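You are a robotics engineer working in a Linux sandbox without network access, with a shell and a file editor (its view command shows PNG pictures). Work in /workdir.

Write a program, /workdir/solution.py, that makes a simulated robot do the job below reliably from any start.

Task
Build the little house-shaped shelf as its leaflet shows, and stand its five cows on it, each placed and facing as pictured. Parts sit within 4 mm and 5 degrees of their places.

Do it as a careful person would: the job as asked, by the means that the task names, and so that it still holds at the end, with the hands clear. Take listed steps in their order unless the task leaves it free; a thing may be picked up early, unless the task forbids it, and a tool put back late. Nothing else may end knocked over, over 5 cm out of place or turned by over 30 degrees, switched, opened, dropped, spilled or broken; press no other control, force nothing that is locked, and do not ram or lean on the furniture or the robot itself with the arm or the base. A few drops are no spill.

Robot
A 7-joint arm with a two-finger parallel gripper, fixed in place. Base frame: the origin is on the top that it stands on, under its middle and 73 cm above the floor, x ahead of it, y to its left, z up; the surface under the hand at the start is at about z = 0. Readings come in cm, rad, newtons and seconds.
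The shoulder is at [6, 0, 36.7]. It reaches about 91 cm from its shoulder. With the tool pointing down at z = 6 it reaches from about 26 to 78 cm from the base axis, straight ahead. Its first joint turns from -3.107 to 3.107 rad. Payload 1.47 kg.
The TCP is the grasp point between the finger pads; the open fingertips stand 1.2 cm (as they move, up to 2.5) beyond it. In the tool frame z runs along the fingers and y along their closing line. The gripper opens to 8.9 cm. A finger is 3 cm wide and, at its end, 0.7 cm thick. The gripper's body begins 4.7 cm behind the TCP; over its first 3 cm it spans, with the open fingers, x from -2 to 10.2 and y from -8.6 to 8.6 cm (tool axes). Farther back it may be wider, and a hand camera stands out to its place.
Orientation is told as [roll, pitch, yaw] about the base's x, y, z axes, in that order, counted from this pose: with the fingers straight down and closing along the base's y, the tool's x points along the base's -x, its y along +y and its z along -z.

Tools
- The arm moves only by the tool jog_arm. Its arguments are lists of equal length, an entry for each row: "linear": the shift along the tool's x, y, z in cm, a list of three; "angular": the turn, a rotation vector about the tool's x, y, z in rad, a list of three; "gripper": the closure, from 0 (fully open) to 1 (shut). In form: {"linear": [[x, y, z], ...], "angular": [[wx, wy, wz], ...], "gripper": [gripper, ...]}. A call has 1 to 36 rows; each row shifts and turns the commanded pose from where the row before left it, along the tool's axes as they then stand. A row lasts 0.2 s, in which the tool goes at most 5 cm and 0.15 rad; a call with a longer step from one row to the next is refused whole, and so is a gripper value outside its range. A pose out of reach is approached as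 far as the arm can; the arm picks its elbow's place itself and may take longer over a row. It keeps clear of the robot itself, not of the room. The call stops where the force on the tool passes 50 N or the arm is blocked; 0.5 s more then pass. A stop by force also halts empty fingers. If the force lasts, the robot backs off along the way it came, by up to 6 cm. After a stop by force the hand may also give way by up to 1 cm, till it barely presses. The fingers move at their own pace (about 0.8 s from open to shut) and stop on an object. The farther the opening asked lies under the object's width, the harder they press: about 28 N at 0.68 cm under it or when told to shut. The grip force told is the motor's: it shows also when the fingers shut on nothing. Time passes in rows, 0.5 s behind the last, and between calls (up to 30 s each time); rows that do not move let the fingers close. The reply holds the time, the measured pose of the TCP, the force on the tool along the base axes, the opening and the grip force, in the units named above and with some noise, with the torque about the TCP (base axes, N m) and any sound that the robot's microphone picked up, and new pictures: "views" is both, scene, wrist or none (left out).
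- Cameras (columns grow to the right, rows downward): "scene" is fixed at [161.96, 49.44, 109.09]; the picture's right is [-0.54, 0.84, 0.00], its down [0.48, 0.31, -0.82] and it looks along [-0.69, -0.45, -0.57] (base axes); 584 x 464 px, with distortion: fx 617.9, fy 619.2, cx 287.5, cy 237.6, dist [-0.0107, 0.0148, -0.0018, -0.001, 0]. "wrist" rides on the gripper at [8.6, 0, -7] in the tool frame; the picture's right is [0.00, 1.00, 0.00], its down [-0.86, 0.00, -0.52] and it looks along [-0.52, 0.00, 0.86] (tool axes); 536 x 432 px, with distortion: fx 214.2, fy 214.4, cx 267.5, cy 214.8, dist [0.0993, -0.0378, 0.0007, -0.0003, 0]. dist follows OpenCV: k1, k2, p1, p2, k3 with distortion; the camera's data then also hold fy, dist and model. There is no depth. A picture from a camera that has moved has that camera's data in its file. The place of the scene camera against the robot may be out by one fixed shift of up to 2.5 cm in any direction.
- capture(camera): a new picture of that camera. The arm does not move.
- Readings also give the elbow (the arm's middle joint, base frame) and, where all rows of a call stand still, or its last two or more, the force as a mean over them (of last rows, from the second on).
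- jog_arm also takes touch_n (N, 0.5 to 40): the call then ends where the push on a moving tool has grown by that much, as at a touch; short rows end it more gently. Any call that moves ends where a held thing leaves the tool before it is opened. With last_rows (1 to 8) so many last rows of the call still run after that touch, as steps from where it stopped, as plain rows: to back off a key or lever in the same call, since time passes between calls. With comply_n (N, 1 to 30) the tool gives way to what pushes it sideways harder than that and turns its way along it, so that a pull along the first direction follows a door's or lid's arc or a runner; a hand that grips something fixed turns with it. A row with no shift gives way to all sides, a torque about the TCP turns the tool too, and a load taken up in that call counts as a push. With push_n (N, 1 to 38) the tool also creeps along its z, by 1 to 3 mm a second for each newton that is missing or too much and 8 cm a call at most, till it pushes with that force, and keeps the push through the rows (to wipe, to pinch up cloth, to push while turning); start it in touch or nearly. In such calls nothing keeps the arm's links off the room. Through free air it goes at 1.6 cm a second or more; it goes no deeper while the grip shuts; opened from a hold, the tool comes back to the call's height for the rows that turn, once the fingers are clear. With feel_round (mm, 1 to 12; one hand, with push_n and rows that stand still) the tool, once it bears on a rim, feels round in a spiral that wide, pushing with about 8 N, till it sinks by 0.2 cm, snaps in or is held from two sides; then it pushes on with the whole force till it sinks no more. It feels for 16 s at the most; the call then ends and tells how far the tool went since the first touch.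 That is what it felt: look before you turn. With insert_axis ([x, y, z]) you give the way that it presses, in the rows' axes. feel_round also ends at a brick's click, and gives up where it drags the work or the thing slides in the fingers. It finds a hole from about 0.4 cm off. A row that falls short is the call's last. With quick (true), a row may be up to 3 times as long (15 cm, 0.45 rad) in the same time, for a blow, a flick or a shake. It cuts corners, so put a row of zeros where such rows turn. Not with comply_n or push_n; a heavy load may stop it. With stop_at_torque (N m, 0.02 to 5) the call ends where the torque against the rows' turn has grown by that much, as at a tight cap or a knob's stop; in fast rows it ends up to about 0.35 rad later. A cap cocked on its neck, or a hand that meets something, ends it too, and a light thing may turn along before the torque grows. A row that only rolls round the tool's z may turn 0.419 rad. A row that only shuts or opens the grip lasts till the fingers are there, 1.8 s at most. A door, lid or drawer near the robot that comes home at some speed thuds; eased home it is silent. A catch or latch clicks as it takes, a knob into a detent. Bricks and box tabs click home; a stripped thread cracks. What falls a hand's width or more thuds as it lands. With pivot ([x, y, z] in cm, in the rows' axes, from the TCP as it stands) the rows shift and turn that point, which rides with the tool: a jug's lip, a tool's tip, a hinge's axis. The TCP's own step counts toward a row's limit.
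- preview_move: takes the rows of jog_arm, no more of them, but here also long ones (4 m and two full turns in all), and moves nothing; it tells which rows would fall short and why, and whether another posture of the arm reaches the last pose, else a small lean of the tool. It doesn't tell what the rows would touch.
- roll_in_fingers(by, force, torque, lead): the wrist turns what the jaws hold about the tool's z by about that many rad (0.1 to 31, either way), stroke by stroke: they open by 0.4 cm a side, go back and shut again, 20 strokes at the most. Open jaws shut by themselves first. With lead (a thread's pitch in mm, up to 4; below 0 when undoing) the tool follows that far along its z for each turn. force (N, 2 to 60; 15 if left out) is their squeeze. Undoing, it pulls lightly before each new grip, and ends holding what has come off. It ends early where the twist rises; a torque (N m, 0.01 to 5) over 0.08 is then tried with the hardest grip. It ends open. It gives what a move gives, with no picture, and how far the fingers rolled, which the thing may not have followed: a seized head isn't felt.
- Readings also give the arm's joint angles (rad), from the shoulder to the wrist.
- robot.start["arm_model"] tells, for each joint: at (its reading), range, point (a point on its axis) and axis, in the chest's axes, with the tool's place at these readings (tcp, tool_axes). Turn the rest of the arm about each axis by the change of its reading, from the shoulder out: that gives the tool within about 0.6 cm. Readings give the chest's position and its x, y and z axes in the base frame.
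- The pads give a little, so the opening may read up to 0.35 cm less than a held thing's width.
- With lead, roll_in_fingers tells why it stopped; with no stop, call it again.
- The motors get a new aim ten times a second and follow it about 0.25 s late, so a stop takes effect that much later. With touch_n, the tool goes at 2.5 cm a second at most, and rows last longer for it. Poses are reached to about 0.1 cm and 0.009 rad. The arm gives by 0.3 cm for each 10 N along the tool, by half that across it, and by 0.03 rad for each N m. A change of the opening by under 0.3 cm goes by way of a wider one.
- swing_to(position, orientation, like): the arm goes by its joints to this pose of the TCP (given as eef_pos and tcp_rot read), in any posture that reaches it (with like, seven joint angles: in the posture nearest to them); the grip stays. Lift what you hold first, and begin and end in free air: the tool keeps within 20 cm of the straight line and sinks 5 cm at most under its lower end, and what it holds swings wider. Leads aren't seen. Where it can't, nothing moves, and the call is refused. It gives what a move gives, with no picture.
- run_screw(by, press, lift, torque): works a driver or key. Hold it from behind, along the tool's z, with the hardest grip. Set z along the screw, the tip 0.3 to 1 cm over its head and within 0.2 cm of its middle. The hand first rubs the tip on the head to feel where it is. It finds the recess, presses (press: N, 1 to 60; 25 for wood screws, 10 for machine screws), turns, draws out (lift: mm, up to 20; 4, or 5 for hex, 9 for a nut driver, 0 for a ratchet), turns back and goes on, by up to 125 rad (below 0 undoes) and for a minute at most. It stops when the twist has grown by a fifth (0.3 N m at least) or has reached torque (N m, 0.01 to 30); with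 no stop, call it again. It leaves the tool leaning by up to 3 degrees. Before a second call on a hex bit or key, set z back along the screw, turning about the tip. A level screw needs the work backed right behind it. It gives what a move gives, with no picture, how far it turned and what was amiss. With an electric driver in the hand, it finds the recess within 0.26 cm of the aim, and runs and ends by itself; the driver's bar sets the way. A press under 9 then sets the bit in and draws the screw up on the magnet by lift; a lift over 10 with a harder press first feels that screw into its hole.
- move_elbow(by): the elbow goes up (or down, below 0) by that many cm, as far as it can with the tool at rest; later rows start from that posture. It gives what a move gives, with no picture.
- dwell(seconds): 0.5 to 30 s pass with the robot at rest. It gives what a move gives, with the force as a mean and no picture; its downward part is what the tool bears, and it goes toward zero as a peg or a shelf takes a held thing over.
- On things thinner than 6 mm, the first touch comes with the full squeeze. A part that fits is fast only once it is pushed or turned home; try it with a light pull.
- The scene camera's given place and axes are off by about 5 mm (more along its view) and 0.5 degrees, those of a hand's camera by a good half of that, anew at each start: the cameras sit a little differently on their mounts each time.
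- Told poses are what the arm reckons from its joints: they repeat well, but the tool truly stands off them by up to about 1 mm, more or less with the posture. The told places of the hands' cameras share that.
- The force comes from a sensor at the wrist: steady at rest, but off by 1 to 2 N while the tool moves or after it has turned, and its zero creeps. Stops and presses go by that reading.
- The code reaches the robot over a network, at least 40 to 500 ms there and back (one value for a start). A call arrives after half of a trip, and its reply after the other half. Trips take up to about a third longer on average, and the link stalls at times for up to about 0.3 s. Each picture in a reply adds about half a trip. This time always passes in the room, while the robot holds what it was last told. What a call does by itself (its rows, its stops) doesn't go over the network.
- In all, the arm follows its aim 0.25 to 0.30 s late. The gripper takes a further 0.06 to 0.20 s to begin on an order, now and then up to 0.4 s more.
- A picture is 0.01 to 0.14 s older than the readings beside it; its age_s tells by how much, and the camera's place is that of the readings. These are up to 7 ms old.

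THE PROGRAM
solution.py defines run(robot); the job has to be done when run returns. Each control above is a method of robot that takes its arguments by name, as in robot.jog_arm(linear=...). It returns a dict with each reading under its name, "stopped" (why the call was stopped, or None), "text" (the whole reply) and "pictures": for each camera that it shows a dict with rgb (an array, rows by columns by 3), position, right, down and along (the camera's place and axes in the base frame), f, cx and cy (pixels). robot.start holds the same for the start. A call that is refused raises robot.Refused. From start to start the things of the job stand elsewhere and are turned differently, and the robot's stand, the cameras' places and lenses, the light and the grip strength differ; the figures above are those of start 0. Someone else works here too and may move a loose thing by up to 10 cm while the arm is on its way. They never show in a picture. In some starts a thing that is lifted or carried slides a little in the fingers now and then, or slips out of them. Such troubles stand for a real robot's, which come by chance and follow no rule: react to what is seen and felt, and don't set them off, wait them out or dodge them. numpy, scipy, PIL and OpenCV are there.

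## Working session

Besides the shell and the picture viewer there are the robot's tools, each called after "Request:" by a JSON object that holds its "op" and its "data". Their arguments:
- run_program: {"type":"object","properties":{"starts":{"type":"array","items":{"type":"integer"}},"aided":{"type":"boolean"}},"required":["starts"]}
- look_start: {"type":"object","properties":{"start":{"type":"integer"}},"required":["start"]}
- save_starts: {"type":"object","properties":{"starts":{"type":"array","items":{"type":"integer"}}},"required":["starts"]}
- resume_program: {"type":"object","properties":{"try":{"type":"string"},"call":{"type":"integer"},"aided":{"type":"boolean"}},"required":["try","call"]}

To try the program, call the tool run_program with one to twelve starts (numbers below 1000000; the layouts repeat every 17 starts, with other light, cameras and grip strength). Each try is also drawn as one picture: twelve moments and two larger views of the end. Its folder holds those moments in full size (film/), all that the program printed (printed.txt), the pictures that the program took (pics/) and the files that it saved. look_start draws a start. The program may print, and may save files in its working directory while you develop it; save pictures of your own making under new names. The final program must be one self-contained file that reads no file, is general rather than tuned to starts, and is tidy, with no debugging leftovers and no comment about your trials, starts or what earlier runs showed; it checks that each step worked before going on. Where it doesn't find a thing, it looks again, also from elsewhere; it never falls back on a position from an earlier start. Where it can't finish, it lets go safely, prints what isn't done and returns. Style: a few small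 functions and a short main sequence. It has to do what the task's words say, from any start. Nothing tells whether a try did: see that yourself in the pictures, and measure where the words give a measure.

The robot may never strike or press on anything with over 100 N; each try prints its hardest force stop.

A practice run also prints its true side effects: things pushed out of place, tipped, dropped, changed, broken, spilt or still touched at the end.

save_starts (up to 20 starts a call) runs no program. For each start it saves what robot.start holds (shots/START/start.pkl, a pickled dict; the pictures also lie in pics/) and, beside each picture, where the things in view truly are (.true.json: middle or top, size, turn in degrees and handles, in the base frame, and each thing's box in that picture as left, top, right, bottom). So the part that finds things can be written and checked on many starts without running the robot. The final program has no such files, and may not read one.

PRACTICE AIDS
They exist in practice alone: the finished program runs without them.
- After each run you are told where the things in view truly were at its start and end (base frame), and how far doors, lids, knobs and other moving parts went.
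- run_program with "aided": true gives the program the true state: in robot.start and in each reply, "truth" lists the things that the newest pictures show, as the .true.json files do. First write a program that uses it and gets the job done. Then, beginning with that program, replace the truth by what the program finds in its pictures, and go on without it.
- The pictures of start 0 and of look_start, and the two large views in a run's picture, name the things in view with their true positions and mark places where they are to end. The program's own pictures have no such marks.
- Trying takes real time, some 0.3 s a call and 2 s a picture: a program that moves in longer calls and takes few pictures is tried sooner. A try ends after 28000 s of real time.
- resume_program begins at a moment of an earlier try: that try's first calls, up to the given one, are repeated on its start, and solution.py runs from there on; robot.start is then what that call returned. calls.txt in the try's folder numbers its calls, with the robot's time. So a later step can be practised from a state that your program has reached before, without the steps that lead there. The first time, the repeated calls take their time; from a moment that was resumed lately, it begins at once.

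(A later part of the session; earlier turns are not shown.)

View /workdir/v/scene0.png

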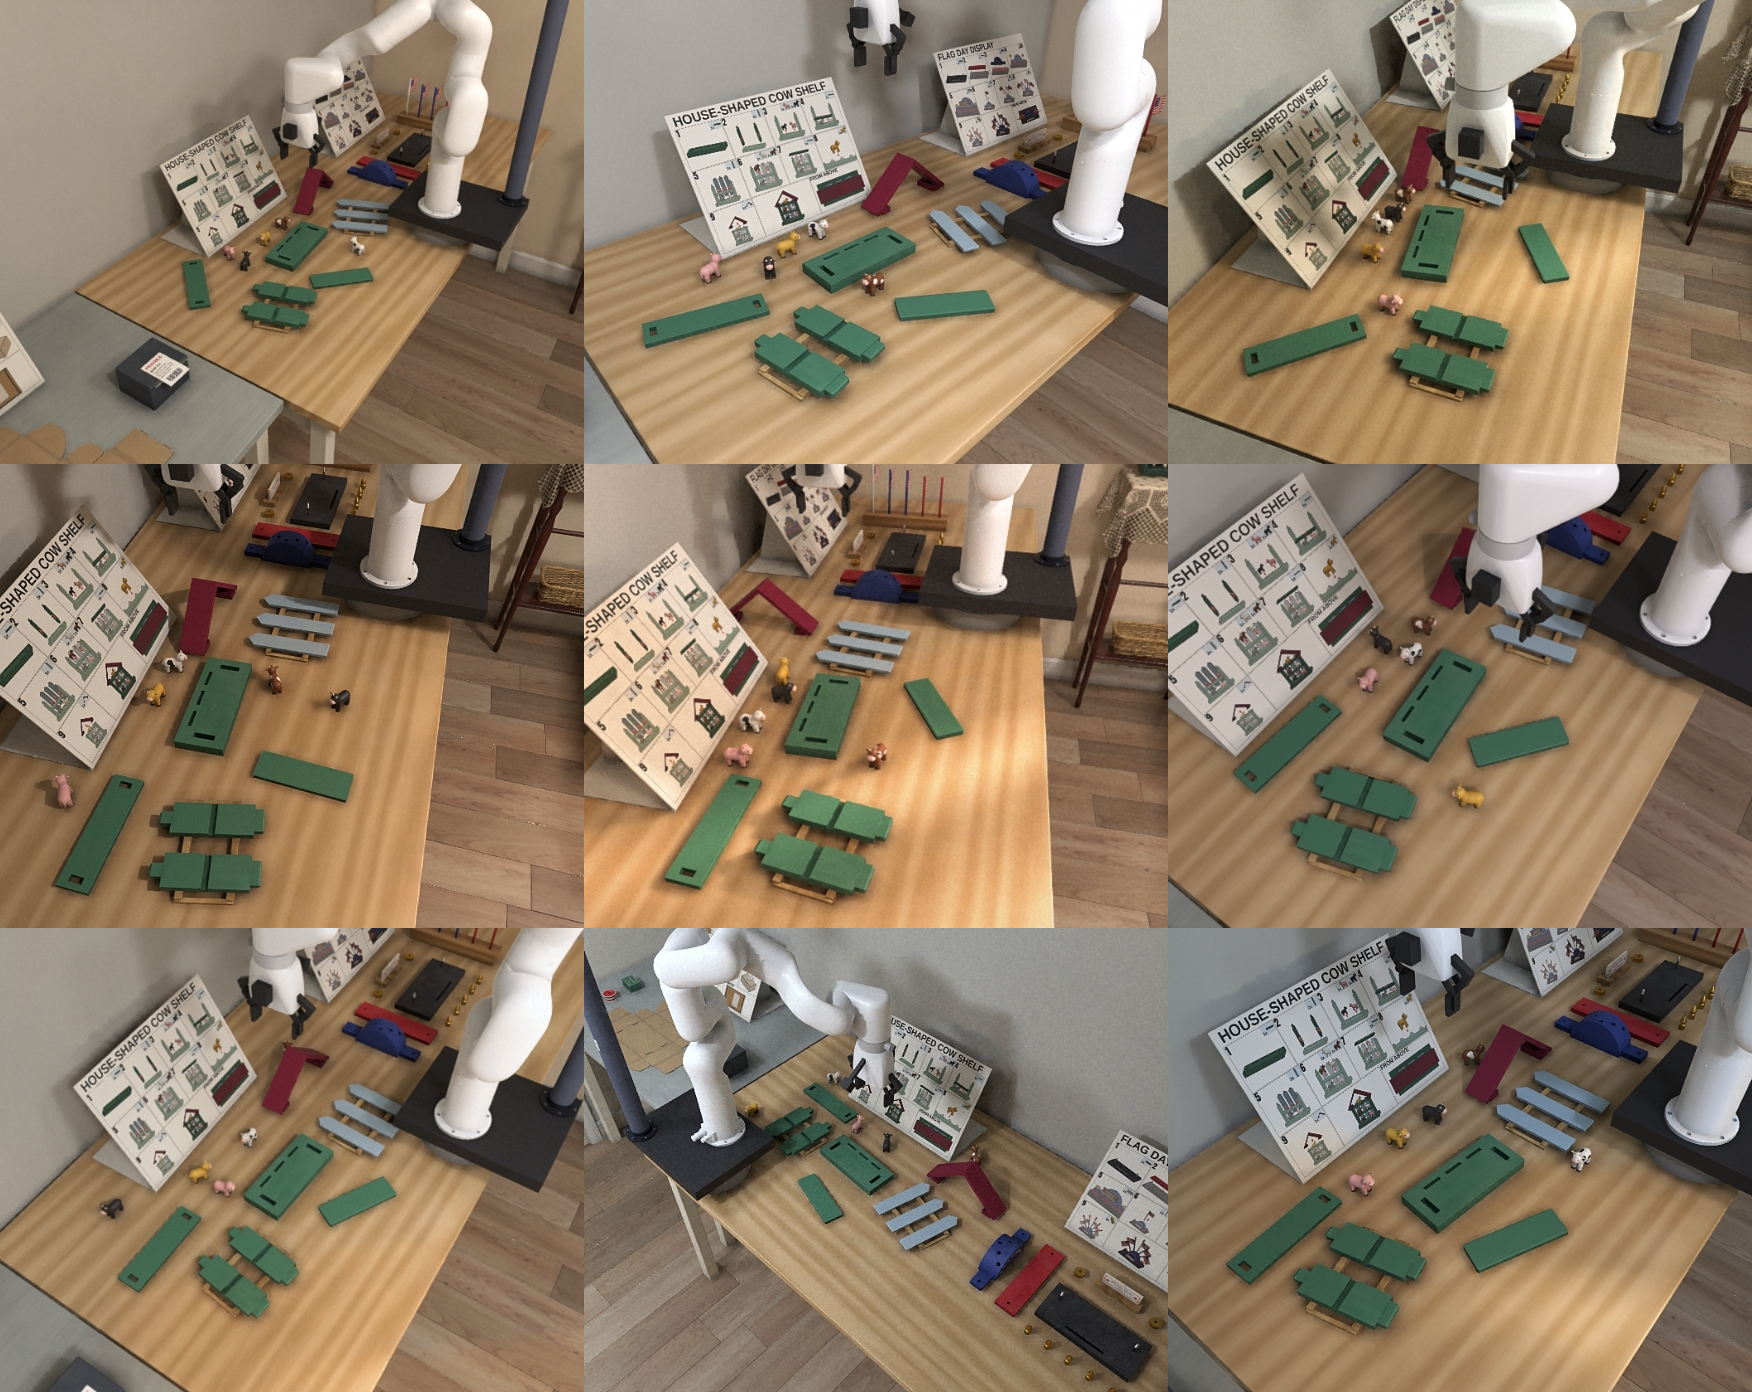

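View /workdir/v/scene1.png

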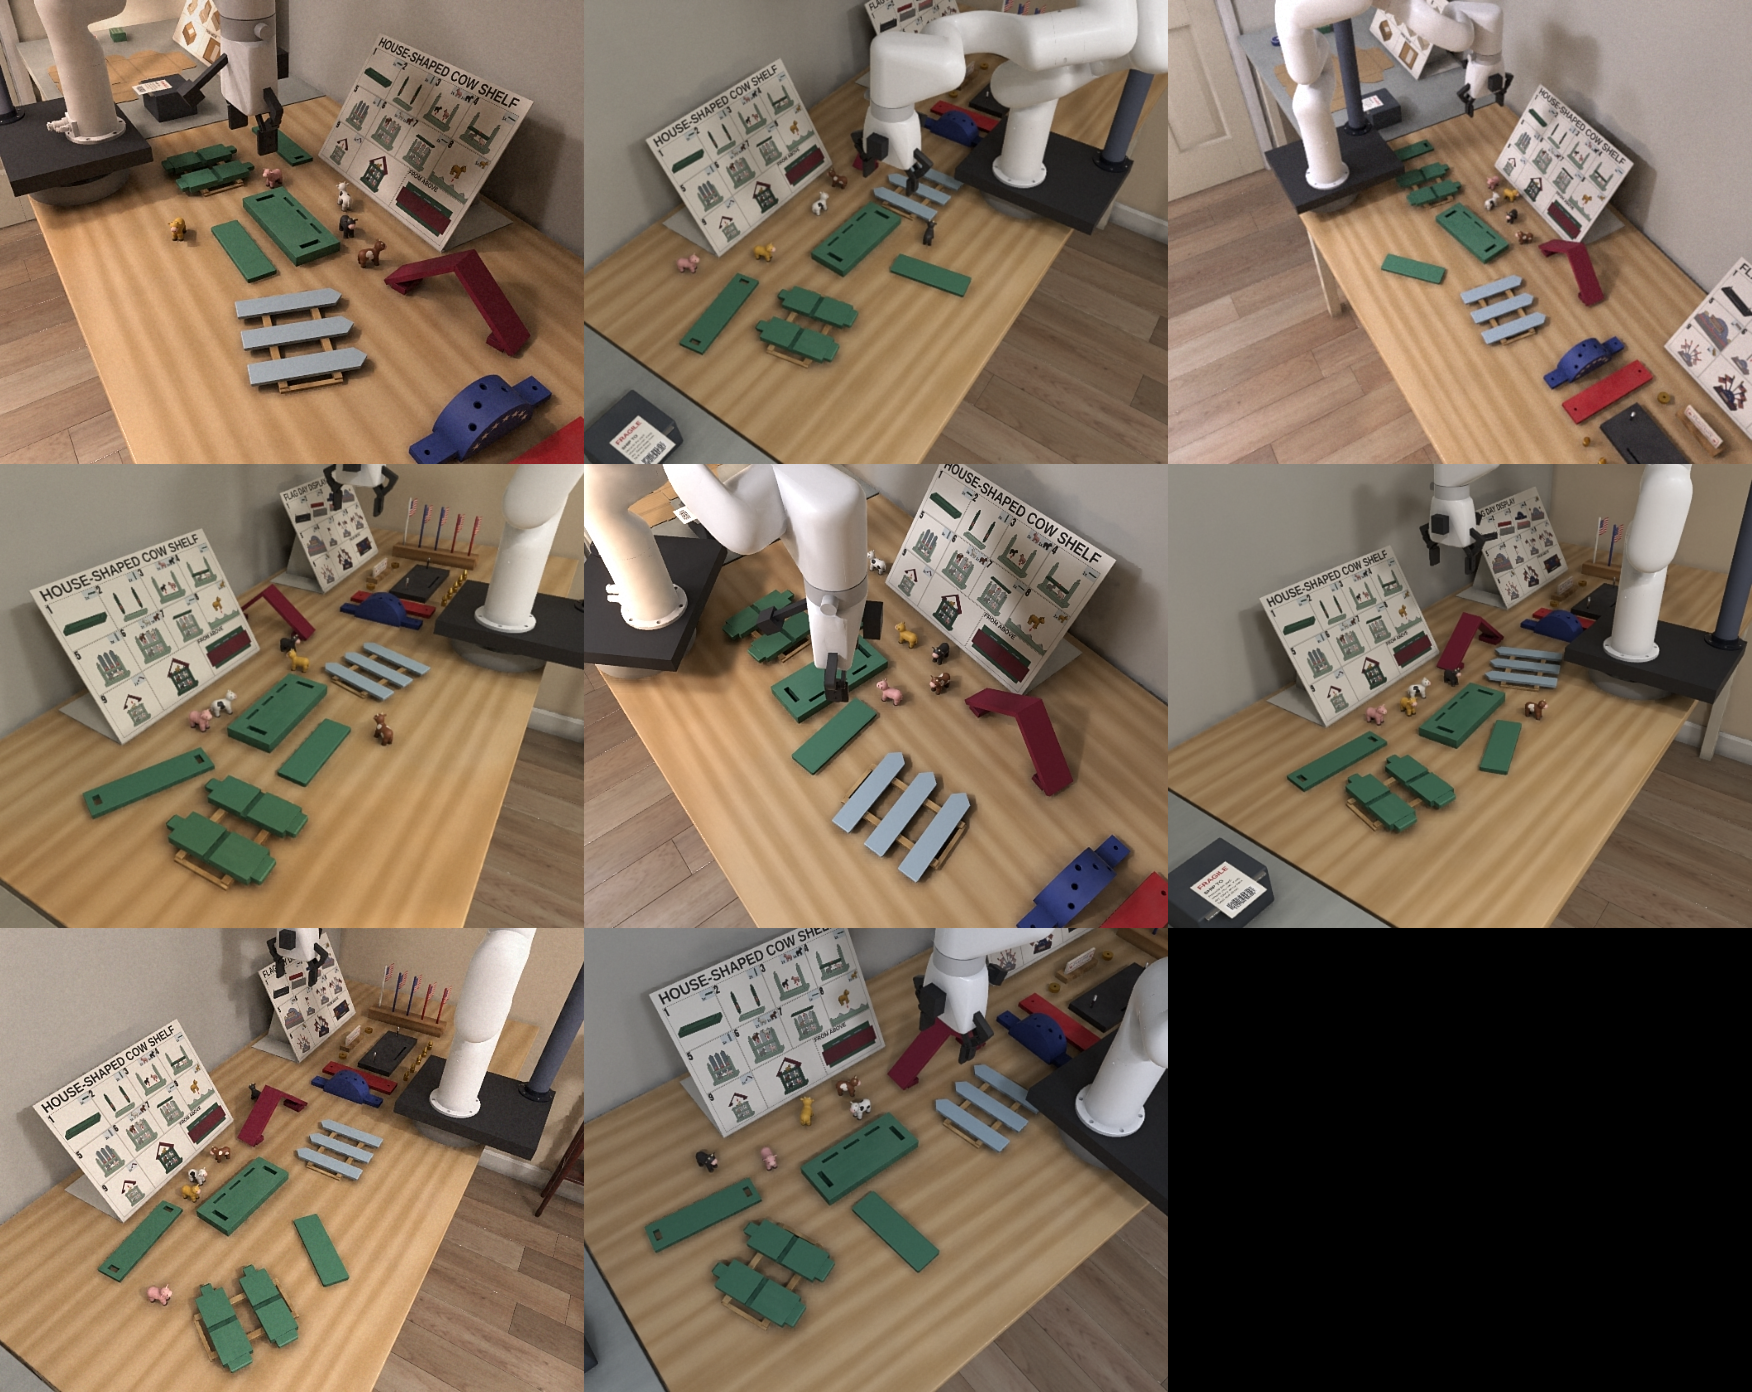

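View /workdir/v/wrist0.png

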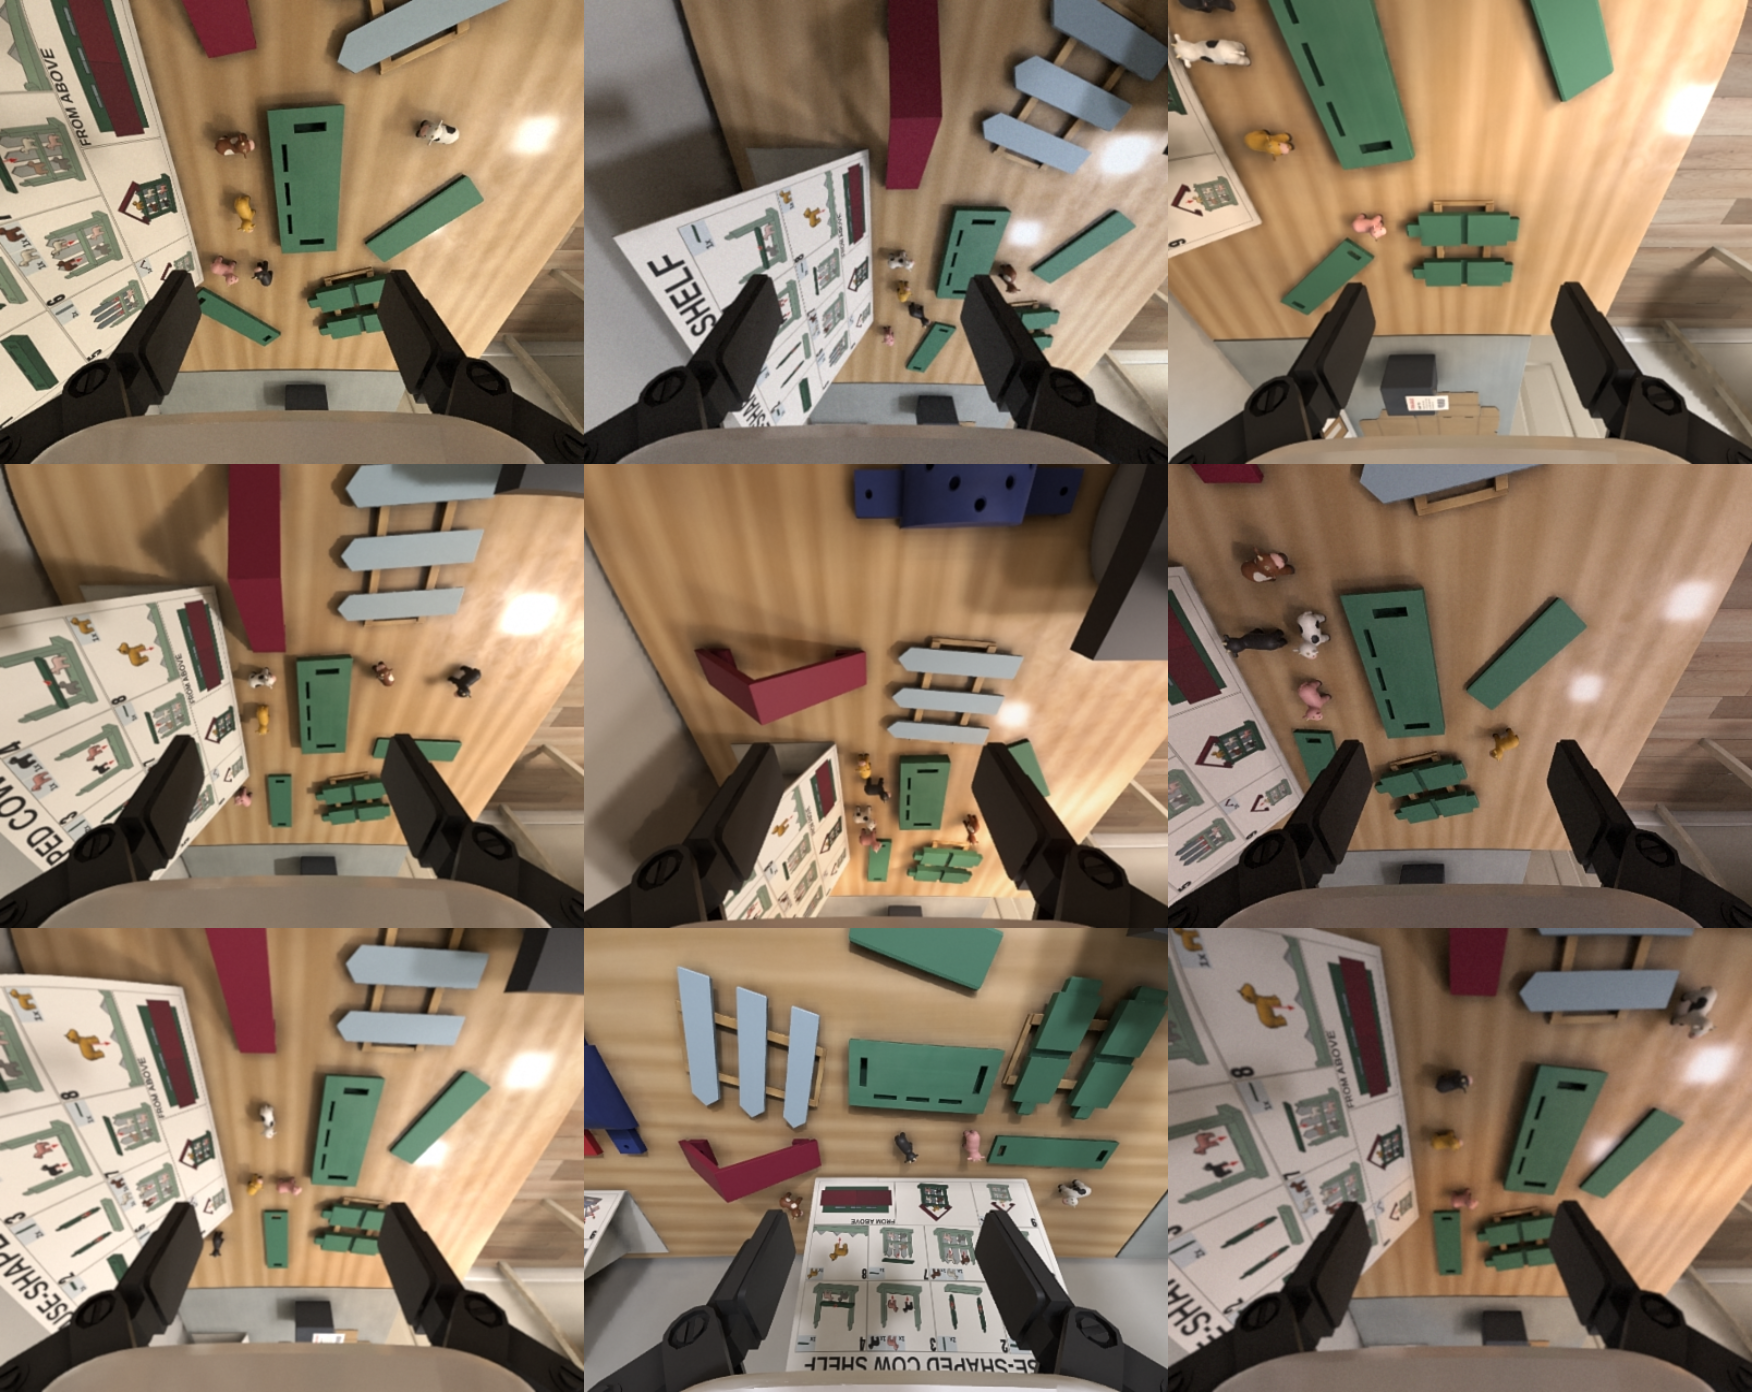

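```bash
cd /workdir; mkdir -p dev; cat > dev/base.py <<'E'
import numpy as np, pickle
from scipy.spatial.transform import Rotation as Rot
R0=np.diag([-1.,1,-1])
def rz(a): return Rot.from_rotvec([0,0,a]).as_matrix()
def ry(a): return Rot.from_rotvec([0,a,0]).as_matrix()
def rx(a): return Rot.from_rotvec([a,0,0]).as_matrix()
class Arm:
    def __init__(s,robot):
        s.r=robot; s.last=robot.start; s.grip=0; s.n=0
    @property
    def p(s): return np.array(s.last['eef_pos'])
    @property
    def R(s): return Rot.from_euler('xyz',s.last['tcp_rot']).as_matrix()@R0
    def move(s,p,R=None,step=4,views=None,hold=0,**k):
        R=s.R if R is None else R
        d=np.array(p)-s.p; w=Rot.from_matrix(s.R.T@R).as_rotvec()
        n=int(max(1,np.ceil(np.linalg.norm(d)/step),np.ceil(np.linalg.norm(w)/.13)))
        lin=[(Rot.from_rotvec(w*i/n).as_matrix().T@s.R.T@d/n).tolist() for i in range(n)]+[[0,0,0]]*hold
        if views: k['views']=views
        s.last=s.r.jog_arm(linear=lin,angular=[(w/n).tolist()]*n+[[0,0,0]]*hold,gripper=[s.grip]*(n+hold),**k)
        print('move',np.round(p,2),'err',np.round(s.p-p,2),np.round(Rot.from_matrix(s.R@R.T).as_rotvec(),3),s.last['stopped'],s.last['wrist_force'],s.last['width'],s.last['clock'])
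        s.keep()
        return s.last
    def keep(s):
        if s.last.get('pictures'):
            pickle.dump(s.last,open(f'r{s.n:03d}.pkl','wb')); s.n+=1
    def swing(s,p,R,**k):
        s.last=s.r.swing_to(position=list(map(float,p)),orientation=Rot.from_matrix(R@R0).as_euler('xyz').tolist(),**k)
        print('swing',s.last['text'])
def axes(z,x):
    z=np.array(z,float);z/=np.linalg.norm(z);x=np.array(x,float);x-=z*(x@z);x/=np.linalg.norm(x)
    return np.c_[x,np.cross(z,x),z]
E
cat > dev/e1.py <<'E'
def run(robot):
    a=Arm(robot)
    print(robot.start['truth'])
    t=np.radians(27)
    up=np.array([np.sin(t),0,np.cos(t)]); n=np.array([-np.cos(t),0,np.sin(t)])
    foot=np.array([58.1-9.65,-29.1,0])
    R=axes([np.cos(.75),0,-np.sin(.75)],[0,0,1])
    a.move(a.p+[0,0,5])
    a.swing(foot+up*14+n*18,R)
    r=a.move(foot+up*14+n*18,R,views='both'); print(r['text']); print(r.keys())
    for v in (24,15,7):
        for u in (15,5,-5,-15):
            cam=foot+up*v+[0,u,0]+n*12.5
            p=cam-R@[8.6,0,-7]
            p[2]=max(p[2],4)
            a.move(p,R,views='wrist',hold=2)
    a.move(foot+up*14+n*18,R)
E
cat dev/base.py dev/e1.py > solution.py
```

```text
(no output)
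```

Request:
{"op": "run_program", "data": {"starts": [7], "aided": true}}

```text
start 7: the program ran to its end; ended at 30 s after 16 calls; force stops 0; side effects: none; picture: runs/002_start7/film.png
truly, at the start (base frame, cm): green plinth middle [28.6, -31.0, 1.1], turned -94.0 degrees; grooved side board middle [26.6, -4.1, 1.7], turned 174.0 degrees; grooved side board middle [25.7, -13.1, 1.7], turned 174.0 degrees; pointed back slat middle [28.4, -49.5, 1.3], turned -106.0 degrees; pointed back slat middle [26.5, -56.0, 1.3], turned -106.0 degrees; pointed back slat middle [24.6, -62.4, 1.3], turned -106.0 degrees; sliding shelf board middle [12.7, -32.0, 0.5], turned 74.0 degrees; slotted top board middle [42.3, -6.0, 0.5], turned -94.0 degrees; gable roof middle [42.6, -60.5, 5.6], turned -89.0 degrees; little black cow middle [40.4, -32.4, 2.4], turned 36.0 degrees; little pink cow middle [40.1, -20.7, 2.4], turned 8.0 degrees; little brown cow middle [54.2, -55.2, 2.4], turned 57.0 degrees; little white cow middle [50.7, 0.5, 2.4], turned -62.0 degrees; little yellow cow middle [21.8, 8.4, 2.4], turned -170.0 degrees; pine batten frame middle [26.2, -55.9, 0.5], turned -106.0 degrees; cow shelf leaflet middle [58.1, -29.1, 13.3], turned -90.0 degrees
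truly, at the end (base frame, cm): green plinth middle [28.6, -31.0, 1.1], turned -94.0 degrees; grooved side board middle [26.6, -4.1, 1.7], turned 174.0 degrees; grooved side board middle [25.7, -13.1, 1.7], turned 174.0 degrees; pointed back slat middle [28.4, -49.5, 1.3], turned -106.0 degrees; pointed back slat middle [26.5, -56.0, 1.3], turned -106.0 degrees; pointed back slat middle [24.6, -62.4, 1.3], turned -106.0 degrees; sliding shelf board middle [12.7, -32.0, 0.5], turned 74.0 degrees; slotted top board middle [42.4, -5.3, 0.5], turned -94.0 degrees; gable roof middle [42.6, -60.5, 5.6], turned -89.0 degrees; little black cow middle [37.7, -45.9, 2.4], turned 132.0 degrees; little pink cow middle [44.7, -16.3, 1.7], turned 143.0 degrees; little brown cow middle [54.2, -55.2, 2.4], turned 57.0 degrees; little white cow middle [50.7, 0.5, 2.4], turned -62.0 degrees; little yellow cow middle [21.8, 8.4, 2.4], turned -170.0 degrees; cow shelf leaflet middle [58.1, -29.1, 13.3], turned -90.0 degrees; pine batten frame middle [26.0, -8.6, 0.5], turned -96.0 degrees
 1.0
swing clock: 4.5
eef_pos: [38.76, -28.99, 20.61]
tcp_rot: [0.0, 0.822, 3.14]
wrist_force: [0.1, 1.9, -3.7]
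moment: [-0.18, -0.34, -0.2]
width: 8.88
grasp_force: 0.0
joint angles: [0.52, -1.299, -1.78, 2.594, -1.513, 0.41, -0.117]
elbow: [-16.19, -18.59, 43.51]
chest position: [-0.0, 0.01, 36.7]
chest axes: [[1.0, 0.0, 0.0], [0.0, 1.0, 0.0], [0.0, 0.0, 1.0]]
move [ 38.77 -29.1   20.65] err [-0.02 -0.07  0.04] [ 0.    -0.001  0.006] None [0.3, 1.9, -4.0] 8.88 5.4
clock: 5.4
eef_pos: [38.75, -29.17, 20.69]
tcp_rot: [0.0, 0.822, -3.136]
wrist_force: [0.3, 1.9, -4.0]
moment: [-0.16, -0.36, -0.18]
width: 8.88
grasp_force: 0.1
joint angles: [0.518, -1.302, -1.775, 2.588, -1.489, 0.417, -0.143]
elbow: [-16.19, -18.6, 43.4]
joints allow a turn about the tool's z of: [5.236, -2.793]
chest position: [-0.0, 0.01, 36.7]
chest axes: [[1.0, 0.0, 0.0], [0.0, 1.0, 0.0], [0.0, 0.0, 1.0]]
dict_keys(['stopped', 'text', 'clock', 'eef_pos', 'tcp_rot', 'wrist_force', 'moment', 'width', 'grasp_force', 'joint angles', 'elbow', "joints allow a turn about the tool's z of", 'chest position', 'chest axes', 'truth', 'pictures'])
move [ 47.47 -14.1   16.  ] err [ 0.09 -0.03 -0.01] [-0.    -0.003 -0.006] None [0.0, 1.9, -3.8] 8.88 7.5
move [ 47.47 -24.1   16.  ] err [-0.02 -0.09  0.  ] [-0.003  0.001 -0.001] None [0.1, 2.1, -4.0] 8.88 9.2
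move [ 47.47 -34.1   16.  ] err [ 0.05  0.09 -0.06] [0.002 0.008 0.001] None [-0.1, 2.0, -3.8] 8.88 10.9
move [ 47.47 -44.1   16.  ] err [ 0.    0.04 -0.03] [ 0.001 -0.004 -0.   ] None [-0.1, 1.9, -3.7] 8.88 12.6
move [ 43.38 -14.1    7.98] err [ 0.01 -0.13  0.  ] [-0.003 -0.005  0.003] None [0.0, 2.0, -3.9] 8.88 15.3
move [ 43.38 -24.1    7.98] err [-0.01 -0.01  0.01] [0.003 0.004 0.002] None [0.0, 2.0, -3.8] 8.88 17.0
move [ 43.38 -34.1    7.98] err [-0.01 -0.07 -0.01] [-0.001  0.001 -0.007] None [0.0, 2.1, -3.7] 8.88 18.7
move [ 43.38 -44.1    7.98] err [-0.02  0.12 -0.02] [-0.003  0.003  0.003] None [0.1, 1.9, -3.7] 8.88 20.4
move [ 39.75 -14.1    4.  ] err [0.15 0.   0.94] [-0.023 -0.018  0.006] None [0.7, -1.9, 9.8] 8.92 23.1
move [ 39.75 -24.1    4.  ] err [ 0.09  0.59 -0.22] [ 0.016  0.006 -0.002] None [0.5, 6.4, 12.4] 8.36 24.8
move [ 39.75 -34.1    4.  ] err [-0.13 -0.29 -0.31] [0.001 0.011 0.007] None [0.2, 6.2, 11.2] 8.36 26.4
move [ 39.75 -44.1    4.  ] err [-0.23 -0.2  -0.18] [-0.003  0.001 -0.009] None [0.1, 5.5, 11.3] 8.4 28.2
move [ 38.77 -29.1   20.65] err [-0.12 -0.17 -0.45] [ 0.007 -0.    -0.001] None [0.2, 2.1, -3.7] 8.88 30.1
```

```bash
cd /workdir; ls runs/002_start7 runs/002_start7/pics; head -c 1200 runs/002_start7/printed.txt; cat > dev/leaf.py <<'E'
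import pickle,cv2,numpy as np,glob
t=np.radians(27)
up=np.array([np.sin(t),0,np.cos(t)]); n=np.array([-np.cos(t),0,np.sin(t)])
foot=np.array([58.1-9.65,-29.1,0])
ims=[]
for f in sorted(glob.glob('runs/002_start7/r0*.pkl'))[1:13]:
    p=pickle.load(open(f,'rb'))['pictures']['wrist']
    ims.append(p['rgb'][:330,:,::-1])
cv2.imwrite('v/leaf.png',np.vstack([np.hstack(ims[4*r:4*r+4]) for r in range(3)]))
E
python3 dev/leaf.py
```

```text
runs/002_start7:
calls.txt
film
film.png
pics
printed.txt
r000.pkl
r001.pkl
r002.pkl
r003.pkl
r004.pkl
r005.pkl
r006.pkl
r007.pkl
r008.pkl
r009.pkl
r010.pkl
r011.pkl
r012.pkl
solution.py

runs/002_start7/pics:
000_scene.json
000_scene.png
000_wrist.json
000_wrist.png
003_scene.json
003_scene.png
003_wrist.json
003_wrist.png
004_wrist.json
004_wrist.png
005_wrist.json
005_wrist.png
006_wrist.json
006_wrist.png
008_wrist.json
008_wrist.png
009_wrist.json
009_wrist.png
010_wrist.json
010_wrist.png
012_wrist.json
012_wrist.png
013_wrist.json
013_wrist.png
014_wrist.json
014_wrist.png
016_wrist.json
016_wrist.png
017_wrist.json
017_wrist.png
018_wrist.json
018_wrist.png
[{'name': 'green plinth', 'centre': [28.6, -31.0, 1.1], 'size': [22.0, 9.4, 2.2], 'yaw': -94.0, 'tilt': 0, 'foot_top_z': [0.0, 2.2]}, {'name': 'grooved side board', 'centre': [26.6, -4.1, 1.7], 'size': [1.4, 5.6, 17.6], 'yaw': 174.0, 'tilt': 90, 'foot_top_z': [1.0, 2.4]}, {'name': 'grooved side board', 'centre': [25.7, -13.1, 1.7], 'size': [1.4, 5.6, 17.6], 'yaw': 174.0, 'tilt': 90, 'foot_top_z': [1.0, 2.4]}, {'name': 'pointed back slat', 'centre': [28.4, -49.5, 1.3], 'size': [3.6, 0.6, 17.6], 'yaw': -106.0, 'tilt': 90, 'foot_top_z': [1.0, 1.6]}, {'name': 'pointed back slat', 'centre': [26.5, -56.0, 1.3], 'size': [3.6, 0.6, 17.6], 'yaw': -106.0, 'tilt': 90, 'foot_top_z': [1.0, 1.6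]}, {'name': 'pointed back slat', 'centre': [24.6, -62.4, 1.3], 'size': [3.6, 0.6, 17.6], 'yaw': -106.0, 'tilt': 90, 'foot_top_z': [1.0, 1.6]}, {'name': 'sliding shelf board', 'centre': [12.7, -32.0, 0.5], 'size': [17.3, 5.6, 1.0], 'yaw': 74.0, 'tilt': 0, 'foot_top_z': [0.0, 1.0]}, {'name': 'slotted top board', 'centre': [42.3, -6.0, 0.5], 'size': [20.8, 5.6, 1.0], 'yaw': -94.0, 'tilt': 0, 'foot_top_z': [0.0, 1.0]}, {'name': 'gable roof', 'centre': [42.6, -60.5, 5.6], 'size': [24.2, 5.6, 11.2], 'yaw': -89.
```

View /workdir/v/leaf.png

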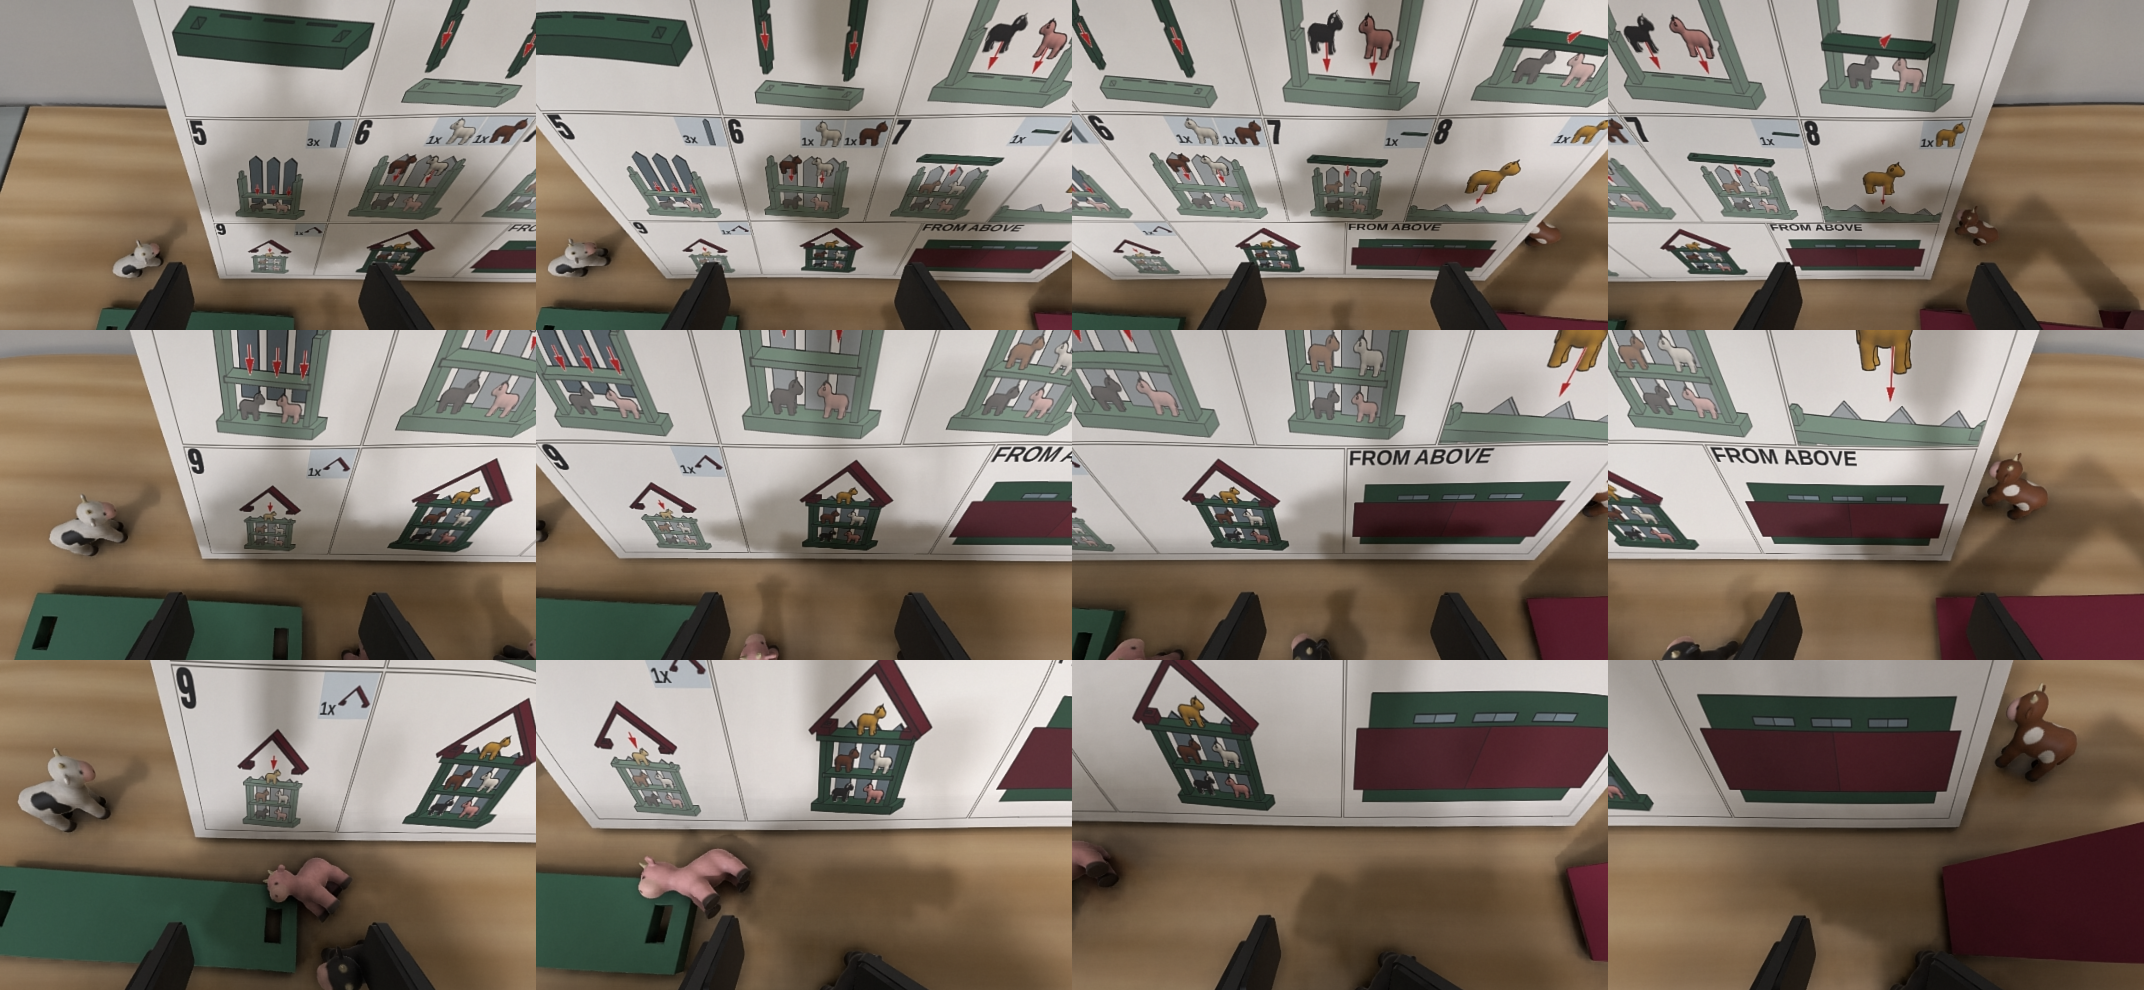

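```bash
cd /workdir; cat > dev/vis.py <<'E'
import pickle,cv2,numpy as np,glob
def camR(p):
    M=np.array([p['right'],p['down'],p['along']]); u,_,v=np.linalg.svd(M); return u@v
def proj(p,X):
    q=(np.asarray(X,float)-p['position'])@camR(p).T
    x=q[...,0]/q[...,2];y=q[...,1]/q[...,2];k1,k2,p1,p2,_=p['dist']
    r=x*x+y*y; g=1+k1*r+k2*r*r
    u=(x*g+2*p1*x*y+p2*(r+2*x*x))*p['f']+p['cx']; v=(y*g+p1*(r+2*y*y)+2*p2*x*y)*p['fy']+p['cy']
    bad=(r>3)|(q[...,2]<=0)
    return np.stack([np.where(bad,-99,u),np.where(bad,-99,v)],-1)
def rect(p,o,ex,ey,w,h,s):
    u,v=np.meshgrid((np.arange(int(w*s))+.5)/s,(np.arange(int(h*s))+.5)/s)
    m=proj(p,np.array(o)+u[...,None]*np.array(ex)+v[...,None]*np.array(ey)).astype(np.float32)
    return cv2.remap(p['rgb'][...,::-1].copy(),m[...,0],m[...,1],cv2.INTER_CUBIC)
def load(d): return [pickle.load(open(f,'rb')) for f in sorted(glob.glob(d+'/r[0-9]*.pkl'))]
E
cat > dev/e1.py <<'E'
def run(robot):
    a=Arm(robot)
    t=np.radians(27)
    up=np.array([np.sin(t),0,np.cos(t)]); n=np.array([-np.cos(t),0,np.sin(t)])
    foot=np.array([58.1-9.65,-29.1,0])
    R=axes([np.cos(.5),0,-np.sin(.5)],[0,0,1])
    a.move(a.p+[0,0,5])
    a.swing(foot+up*20+n*18,R)
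    r=a.move(foot+up*20+n*18,R,views='wrist',hold=2)
    for v in (26,17,11):
        for u in (15,5,-5,-15):
            cam=foot+up*v+[0,u,0]+n*10.5
            p=cam-R@[8.6,0,-7]
            if v==11:
                R=axes([np.cos(.9),0,-np.sin(.9)],[0,0,1])
                cam=foot+up*8.5+[0,u,0]+n*9
                p=cam-R@[8.6,0,-7]
                p[2]=max(p[2],2.6)
            a.move(p,R,views='wrist',hold=2)
    a.move(foot+up*14+n*18,R)
E
cat dev/base.py dev/e1.py > solution.py
```

```text
(no output)
```

Request:
{"op": "run_program", "data": {"starts": [7], "aided": true}}

```text
start 7: the program ran to its end; ended at 31 s after 16 calls; force stops 0; side effects: none; picture: runs/003_start7/film.png
truly, at the start (base frame, cm): green plinth middle [28.6, -31.0, 1.1], turned -94.0 degrees; grooved side board middle [26.6, -4.1, 1.7], turned 174.0 degrees; grooved side board middle [25.7, -13.1, 1.7], turned 174.0 degrees; pointed back slat middle [28.4, -49.5, 1.3], turned -106.0 degrees; pointed back slat middle [26.5, -56.0, 1.3], turned -106.0 degrees; pointed back slat middle [24.6, -62.4, 1.3], turned -106.0 degrees; sliding shelf board middle [12.7, -32.0, 0.5], turned 74.0 degrees; slotted top board middle [42.3, -6.0, 0.5], turned -94.0 degrees; gable roof middle [42.6, -60.5, 5.6], turned -89.0 degrees; little black cow middle [40.4, -32.4, 2.4], turned 36.0 degrees; little pink cow middle [40.1, -20.7, 2.4], turned 8.0 degrees; little brown cow middle [54.2, -55.2, 2.4], turned 57.0 degrees; little white cow middle [50.7, 0.5, 2.4], turned -62.0 degrees; little yellow cow middle [21.8, 8.4, 2.4], turned -170.0 degrees; pine batten frame middle [26.2, -55.9, 0.5], turned -106.0 degrees; cow shelf leaflet middle [58.1, -29.1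, 13.3], turned -90.0 degrees
truly, at the end (base frame, cm): green plinth middle [28.6, -31.0, 1.1], turned -94.0 degrees; grooved side board middle [26.6, -4.1, 1.7], turned 174.0 degrees; grooved side board middle [25.7, -13.1, 1.7], turned 174.0 degrees; pointed back slat middle [28.4, -49.5, 1.3], turned -106.0 degrees; pointed back slat middle [26.5, -56.0, 1.3], turned -106.0 degrees; pointed back slat middle [24.6, -62.4, 1.3], turned -106.0 degrees; sliding shelf board middle [12.7, -32.0, 0.5], turned 74.0 degrees; slotted top board middle [41.9, -34.7, 0.5], turned -97.0 degrees; gable roof middle [42.7, -61.2, 5.6], turned -88.0 degrees; little black cow middle [38.7, -47.9, 2.4], turned -81.0 degrees; little pink cow middle [37.6, -32.4, 2.4], turned -96.0 degrees; little brown cow middle [54.2, -55.2, 2.4], turned 57.0 degrees; little white cow middle [50.7, 0.5, 2.4], turned -62.0 degrees; little yellow cow middle [21.8, 8.4, 2.4], turned -170.0 degrees; cow shelf leaflet middle [58.1, -29.1, 13.3], turned -90.0 degrees; pine batten frame middle [26.0, -8.6, 0.5], turned -96.0 degrees
move [ 29.22 -37.39  37.49] err [0.01 0.02 0.  ] [0. 0. 0.] None [0.0, -0.1, -0.2] 8.88 1.0
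swing clock: 4.4
eef_pos: [41.5, -29.1, 26.01]
tcp_rot: [0.004, 1.068, 3.142]
wrist_force: [-0.2, 2.1, -3.2]
moment: [-0.14, -0.4, -0.25]
width: 8.88
grasp_force: 0.0
joint angles: [0.546, -1.333, -1.792, 2.581, -1.511, 0.187, -0.133]
elbow: [-15.89, -19.29, 42.51]
chest position: [-0.0, 0.01, 36.7]
chest axes: [[1.0, 0.0001, 0.0], [-0.0001, 1.0, 0.0], [0.0, 0.0, 1.0]]
move [ 41.49 -29.1   25.99] err [0.01 0.03 0.01] [ 0.004 -0.004  0.006] None [-0.1, 2.2, -3.3] 8.88 5.6
move [ 52.92 -14.1   17.03] err [-0.02 -0.06 -0.09] [-0.001 -0.001  0.001] None [-0.2, 2.2, -3.2] 8.88 7.9
move [ 52.92 -24.1   17.03] err [-0.01 -0.07  0.03] [-0.003  0.003 -0.005] None [-0.3, 2.4, -3.3] 8.88 9.6
move [ 52.92 -34.1   17.03] err [-0.02 -0.01 -0.04] [ 0.003 -0.001  0.003] None [-0.2, 2.2, -3.4] 8.88 11.3
move [ 52.92 -44.1   17.03] err [0.07 0.11 0.  ] [ 0.003  0.001 -0.004] None [-0.3, 2.3, -3.3] 8.88 13.0
move [ 48.83 -14.1    9.01] err [-0.16 -0.08 -0.1 ] [-0.002  0.001  0.002] None [-0.2, 2.2, -3.3] 8.88 15.7
move [ 48.83 -24.1    9.01] err [-0.01 -0.05  0.05] [-0.002  0.001  0.002] None [-0.3, 2.2, -3.3] 8.88 17.4
move [ 48.83 -34.1    9.01] err [ 0.03  0.03 -0.03] [-0.002  0.001  0.002] None [-0.3, 2.1, -3.3] 8.88 19.1
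move [ 48.83 -44.1    9.01] err [-0.02 -0.02  0.03] [-0.    -0.001 -0.006] None [-0.3, 2.2, -3.4] 8.88 20.8
move [ 41.9 -14.1   2.6] err [-0.02  0.08  0.22] [ 0.003 -0.006  0.004] None [1.8, 0.9, -0.2] 8.92 23.5
move [ 41.9 -24.1   2.6] err [0.08 0.41 0.2 ] [0.014 0.001 0.001] None [0.5, 5.4, 4.2] 8.92 25.2
move [ 41.9 -34.1   2.6] err [0.14 0.24 0.23] [ 0.005 -0.001  0.006] None [-1.6, 7.0, 8.6] 8.92 26.9
move [ 41.9 -44.1   2.6] err [-0.07 -0.22  0.29] [-0.004 -0.001 -0.002] None [0.4, 6.3, 6.3] 8.92 28.6
move [ 38.77 -29.1   20.65] err [-0.15 -0.14 -0.83] [-0.019  0.009 -0.002] None [0.4, 1.9, -4.3] 8.88 30.6
```

```bash
cd /workdir; cat > dev/leaf.py <<'E'
import sys; sys.path.insert(0,'dev')
from vis import *
t=np.radians(27)
up=np.array([np.sin(t),0,np.cos(t)]); n=np.array([-np.cos(t),0,np.sin(t)])
foot=np.array([58.1-9.65,-29.1,0])
rs=load('runs/003_start7')[1:]
ims=[]
for i,r in enumerate(rs):
    ims.append(rect(r['pictures']['wrist'],foot+up*(27.5-8.7*(i//4))+[0,21-10.1*(i%4),0],[0,-1,0],-up,11.5,10,45))
cv2.imwrite('v/leaf.png',np.vstack([np.hstack(ims[4*r:4*r+4]) for r in range(3)]))
E
python3 dev/leaf.py
```

```text
(no output)
```

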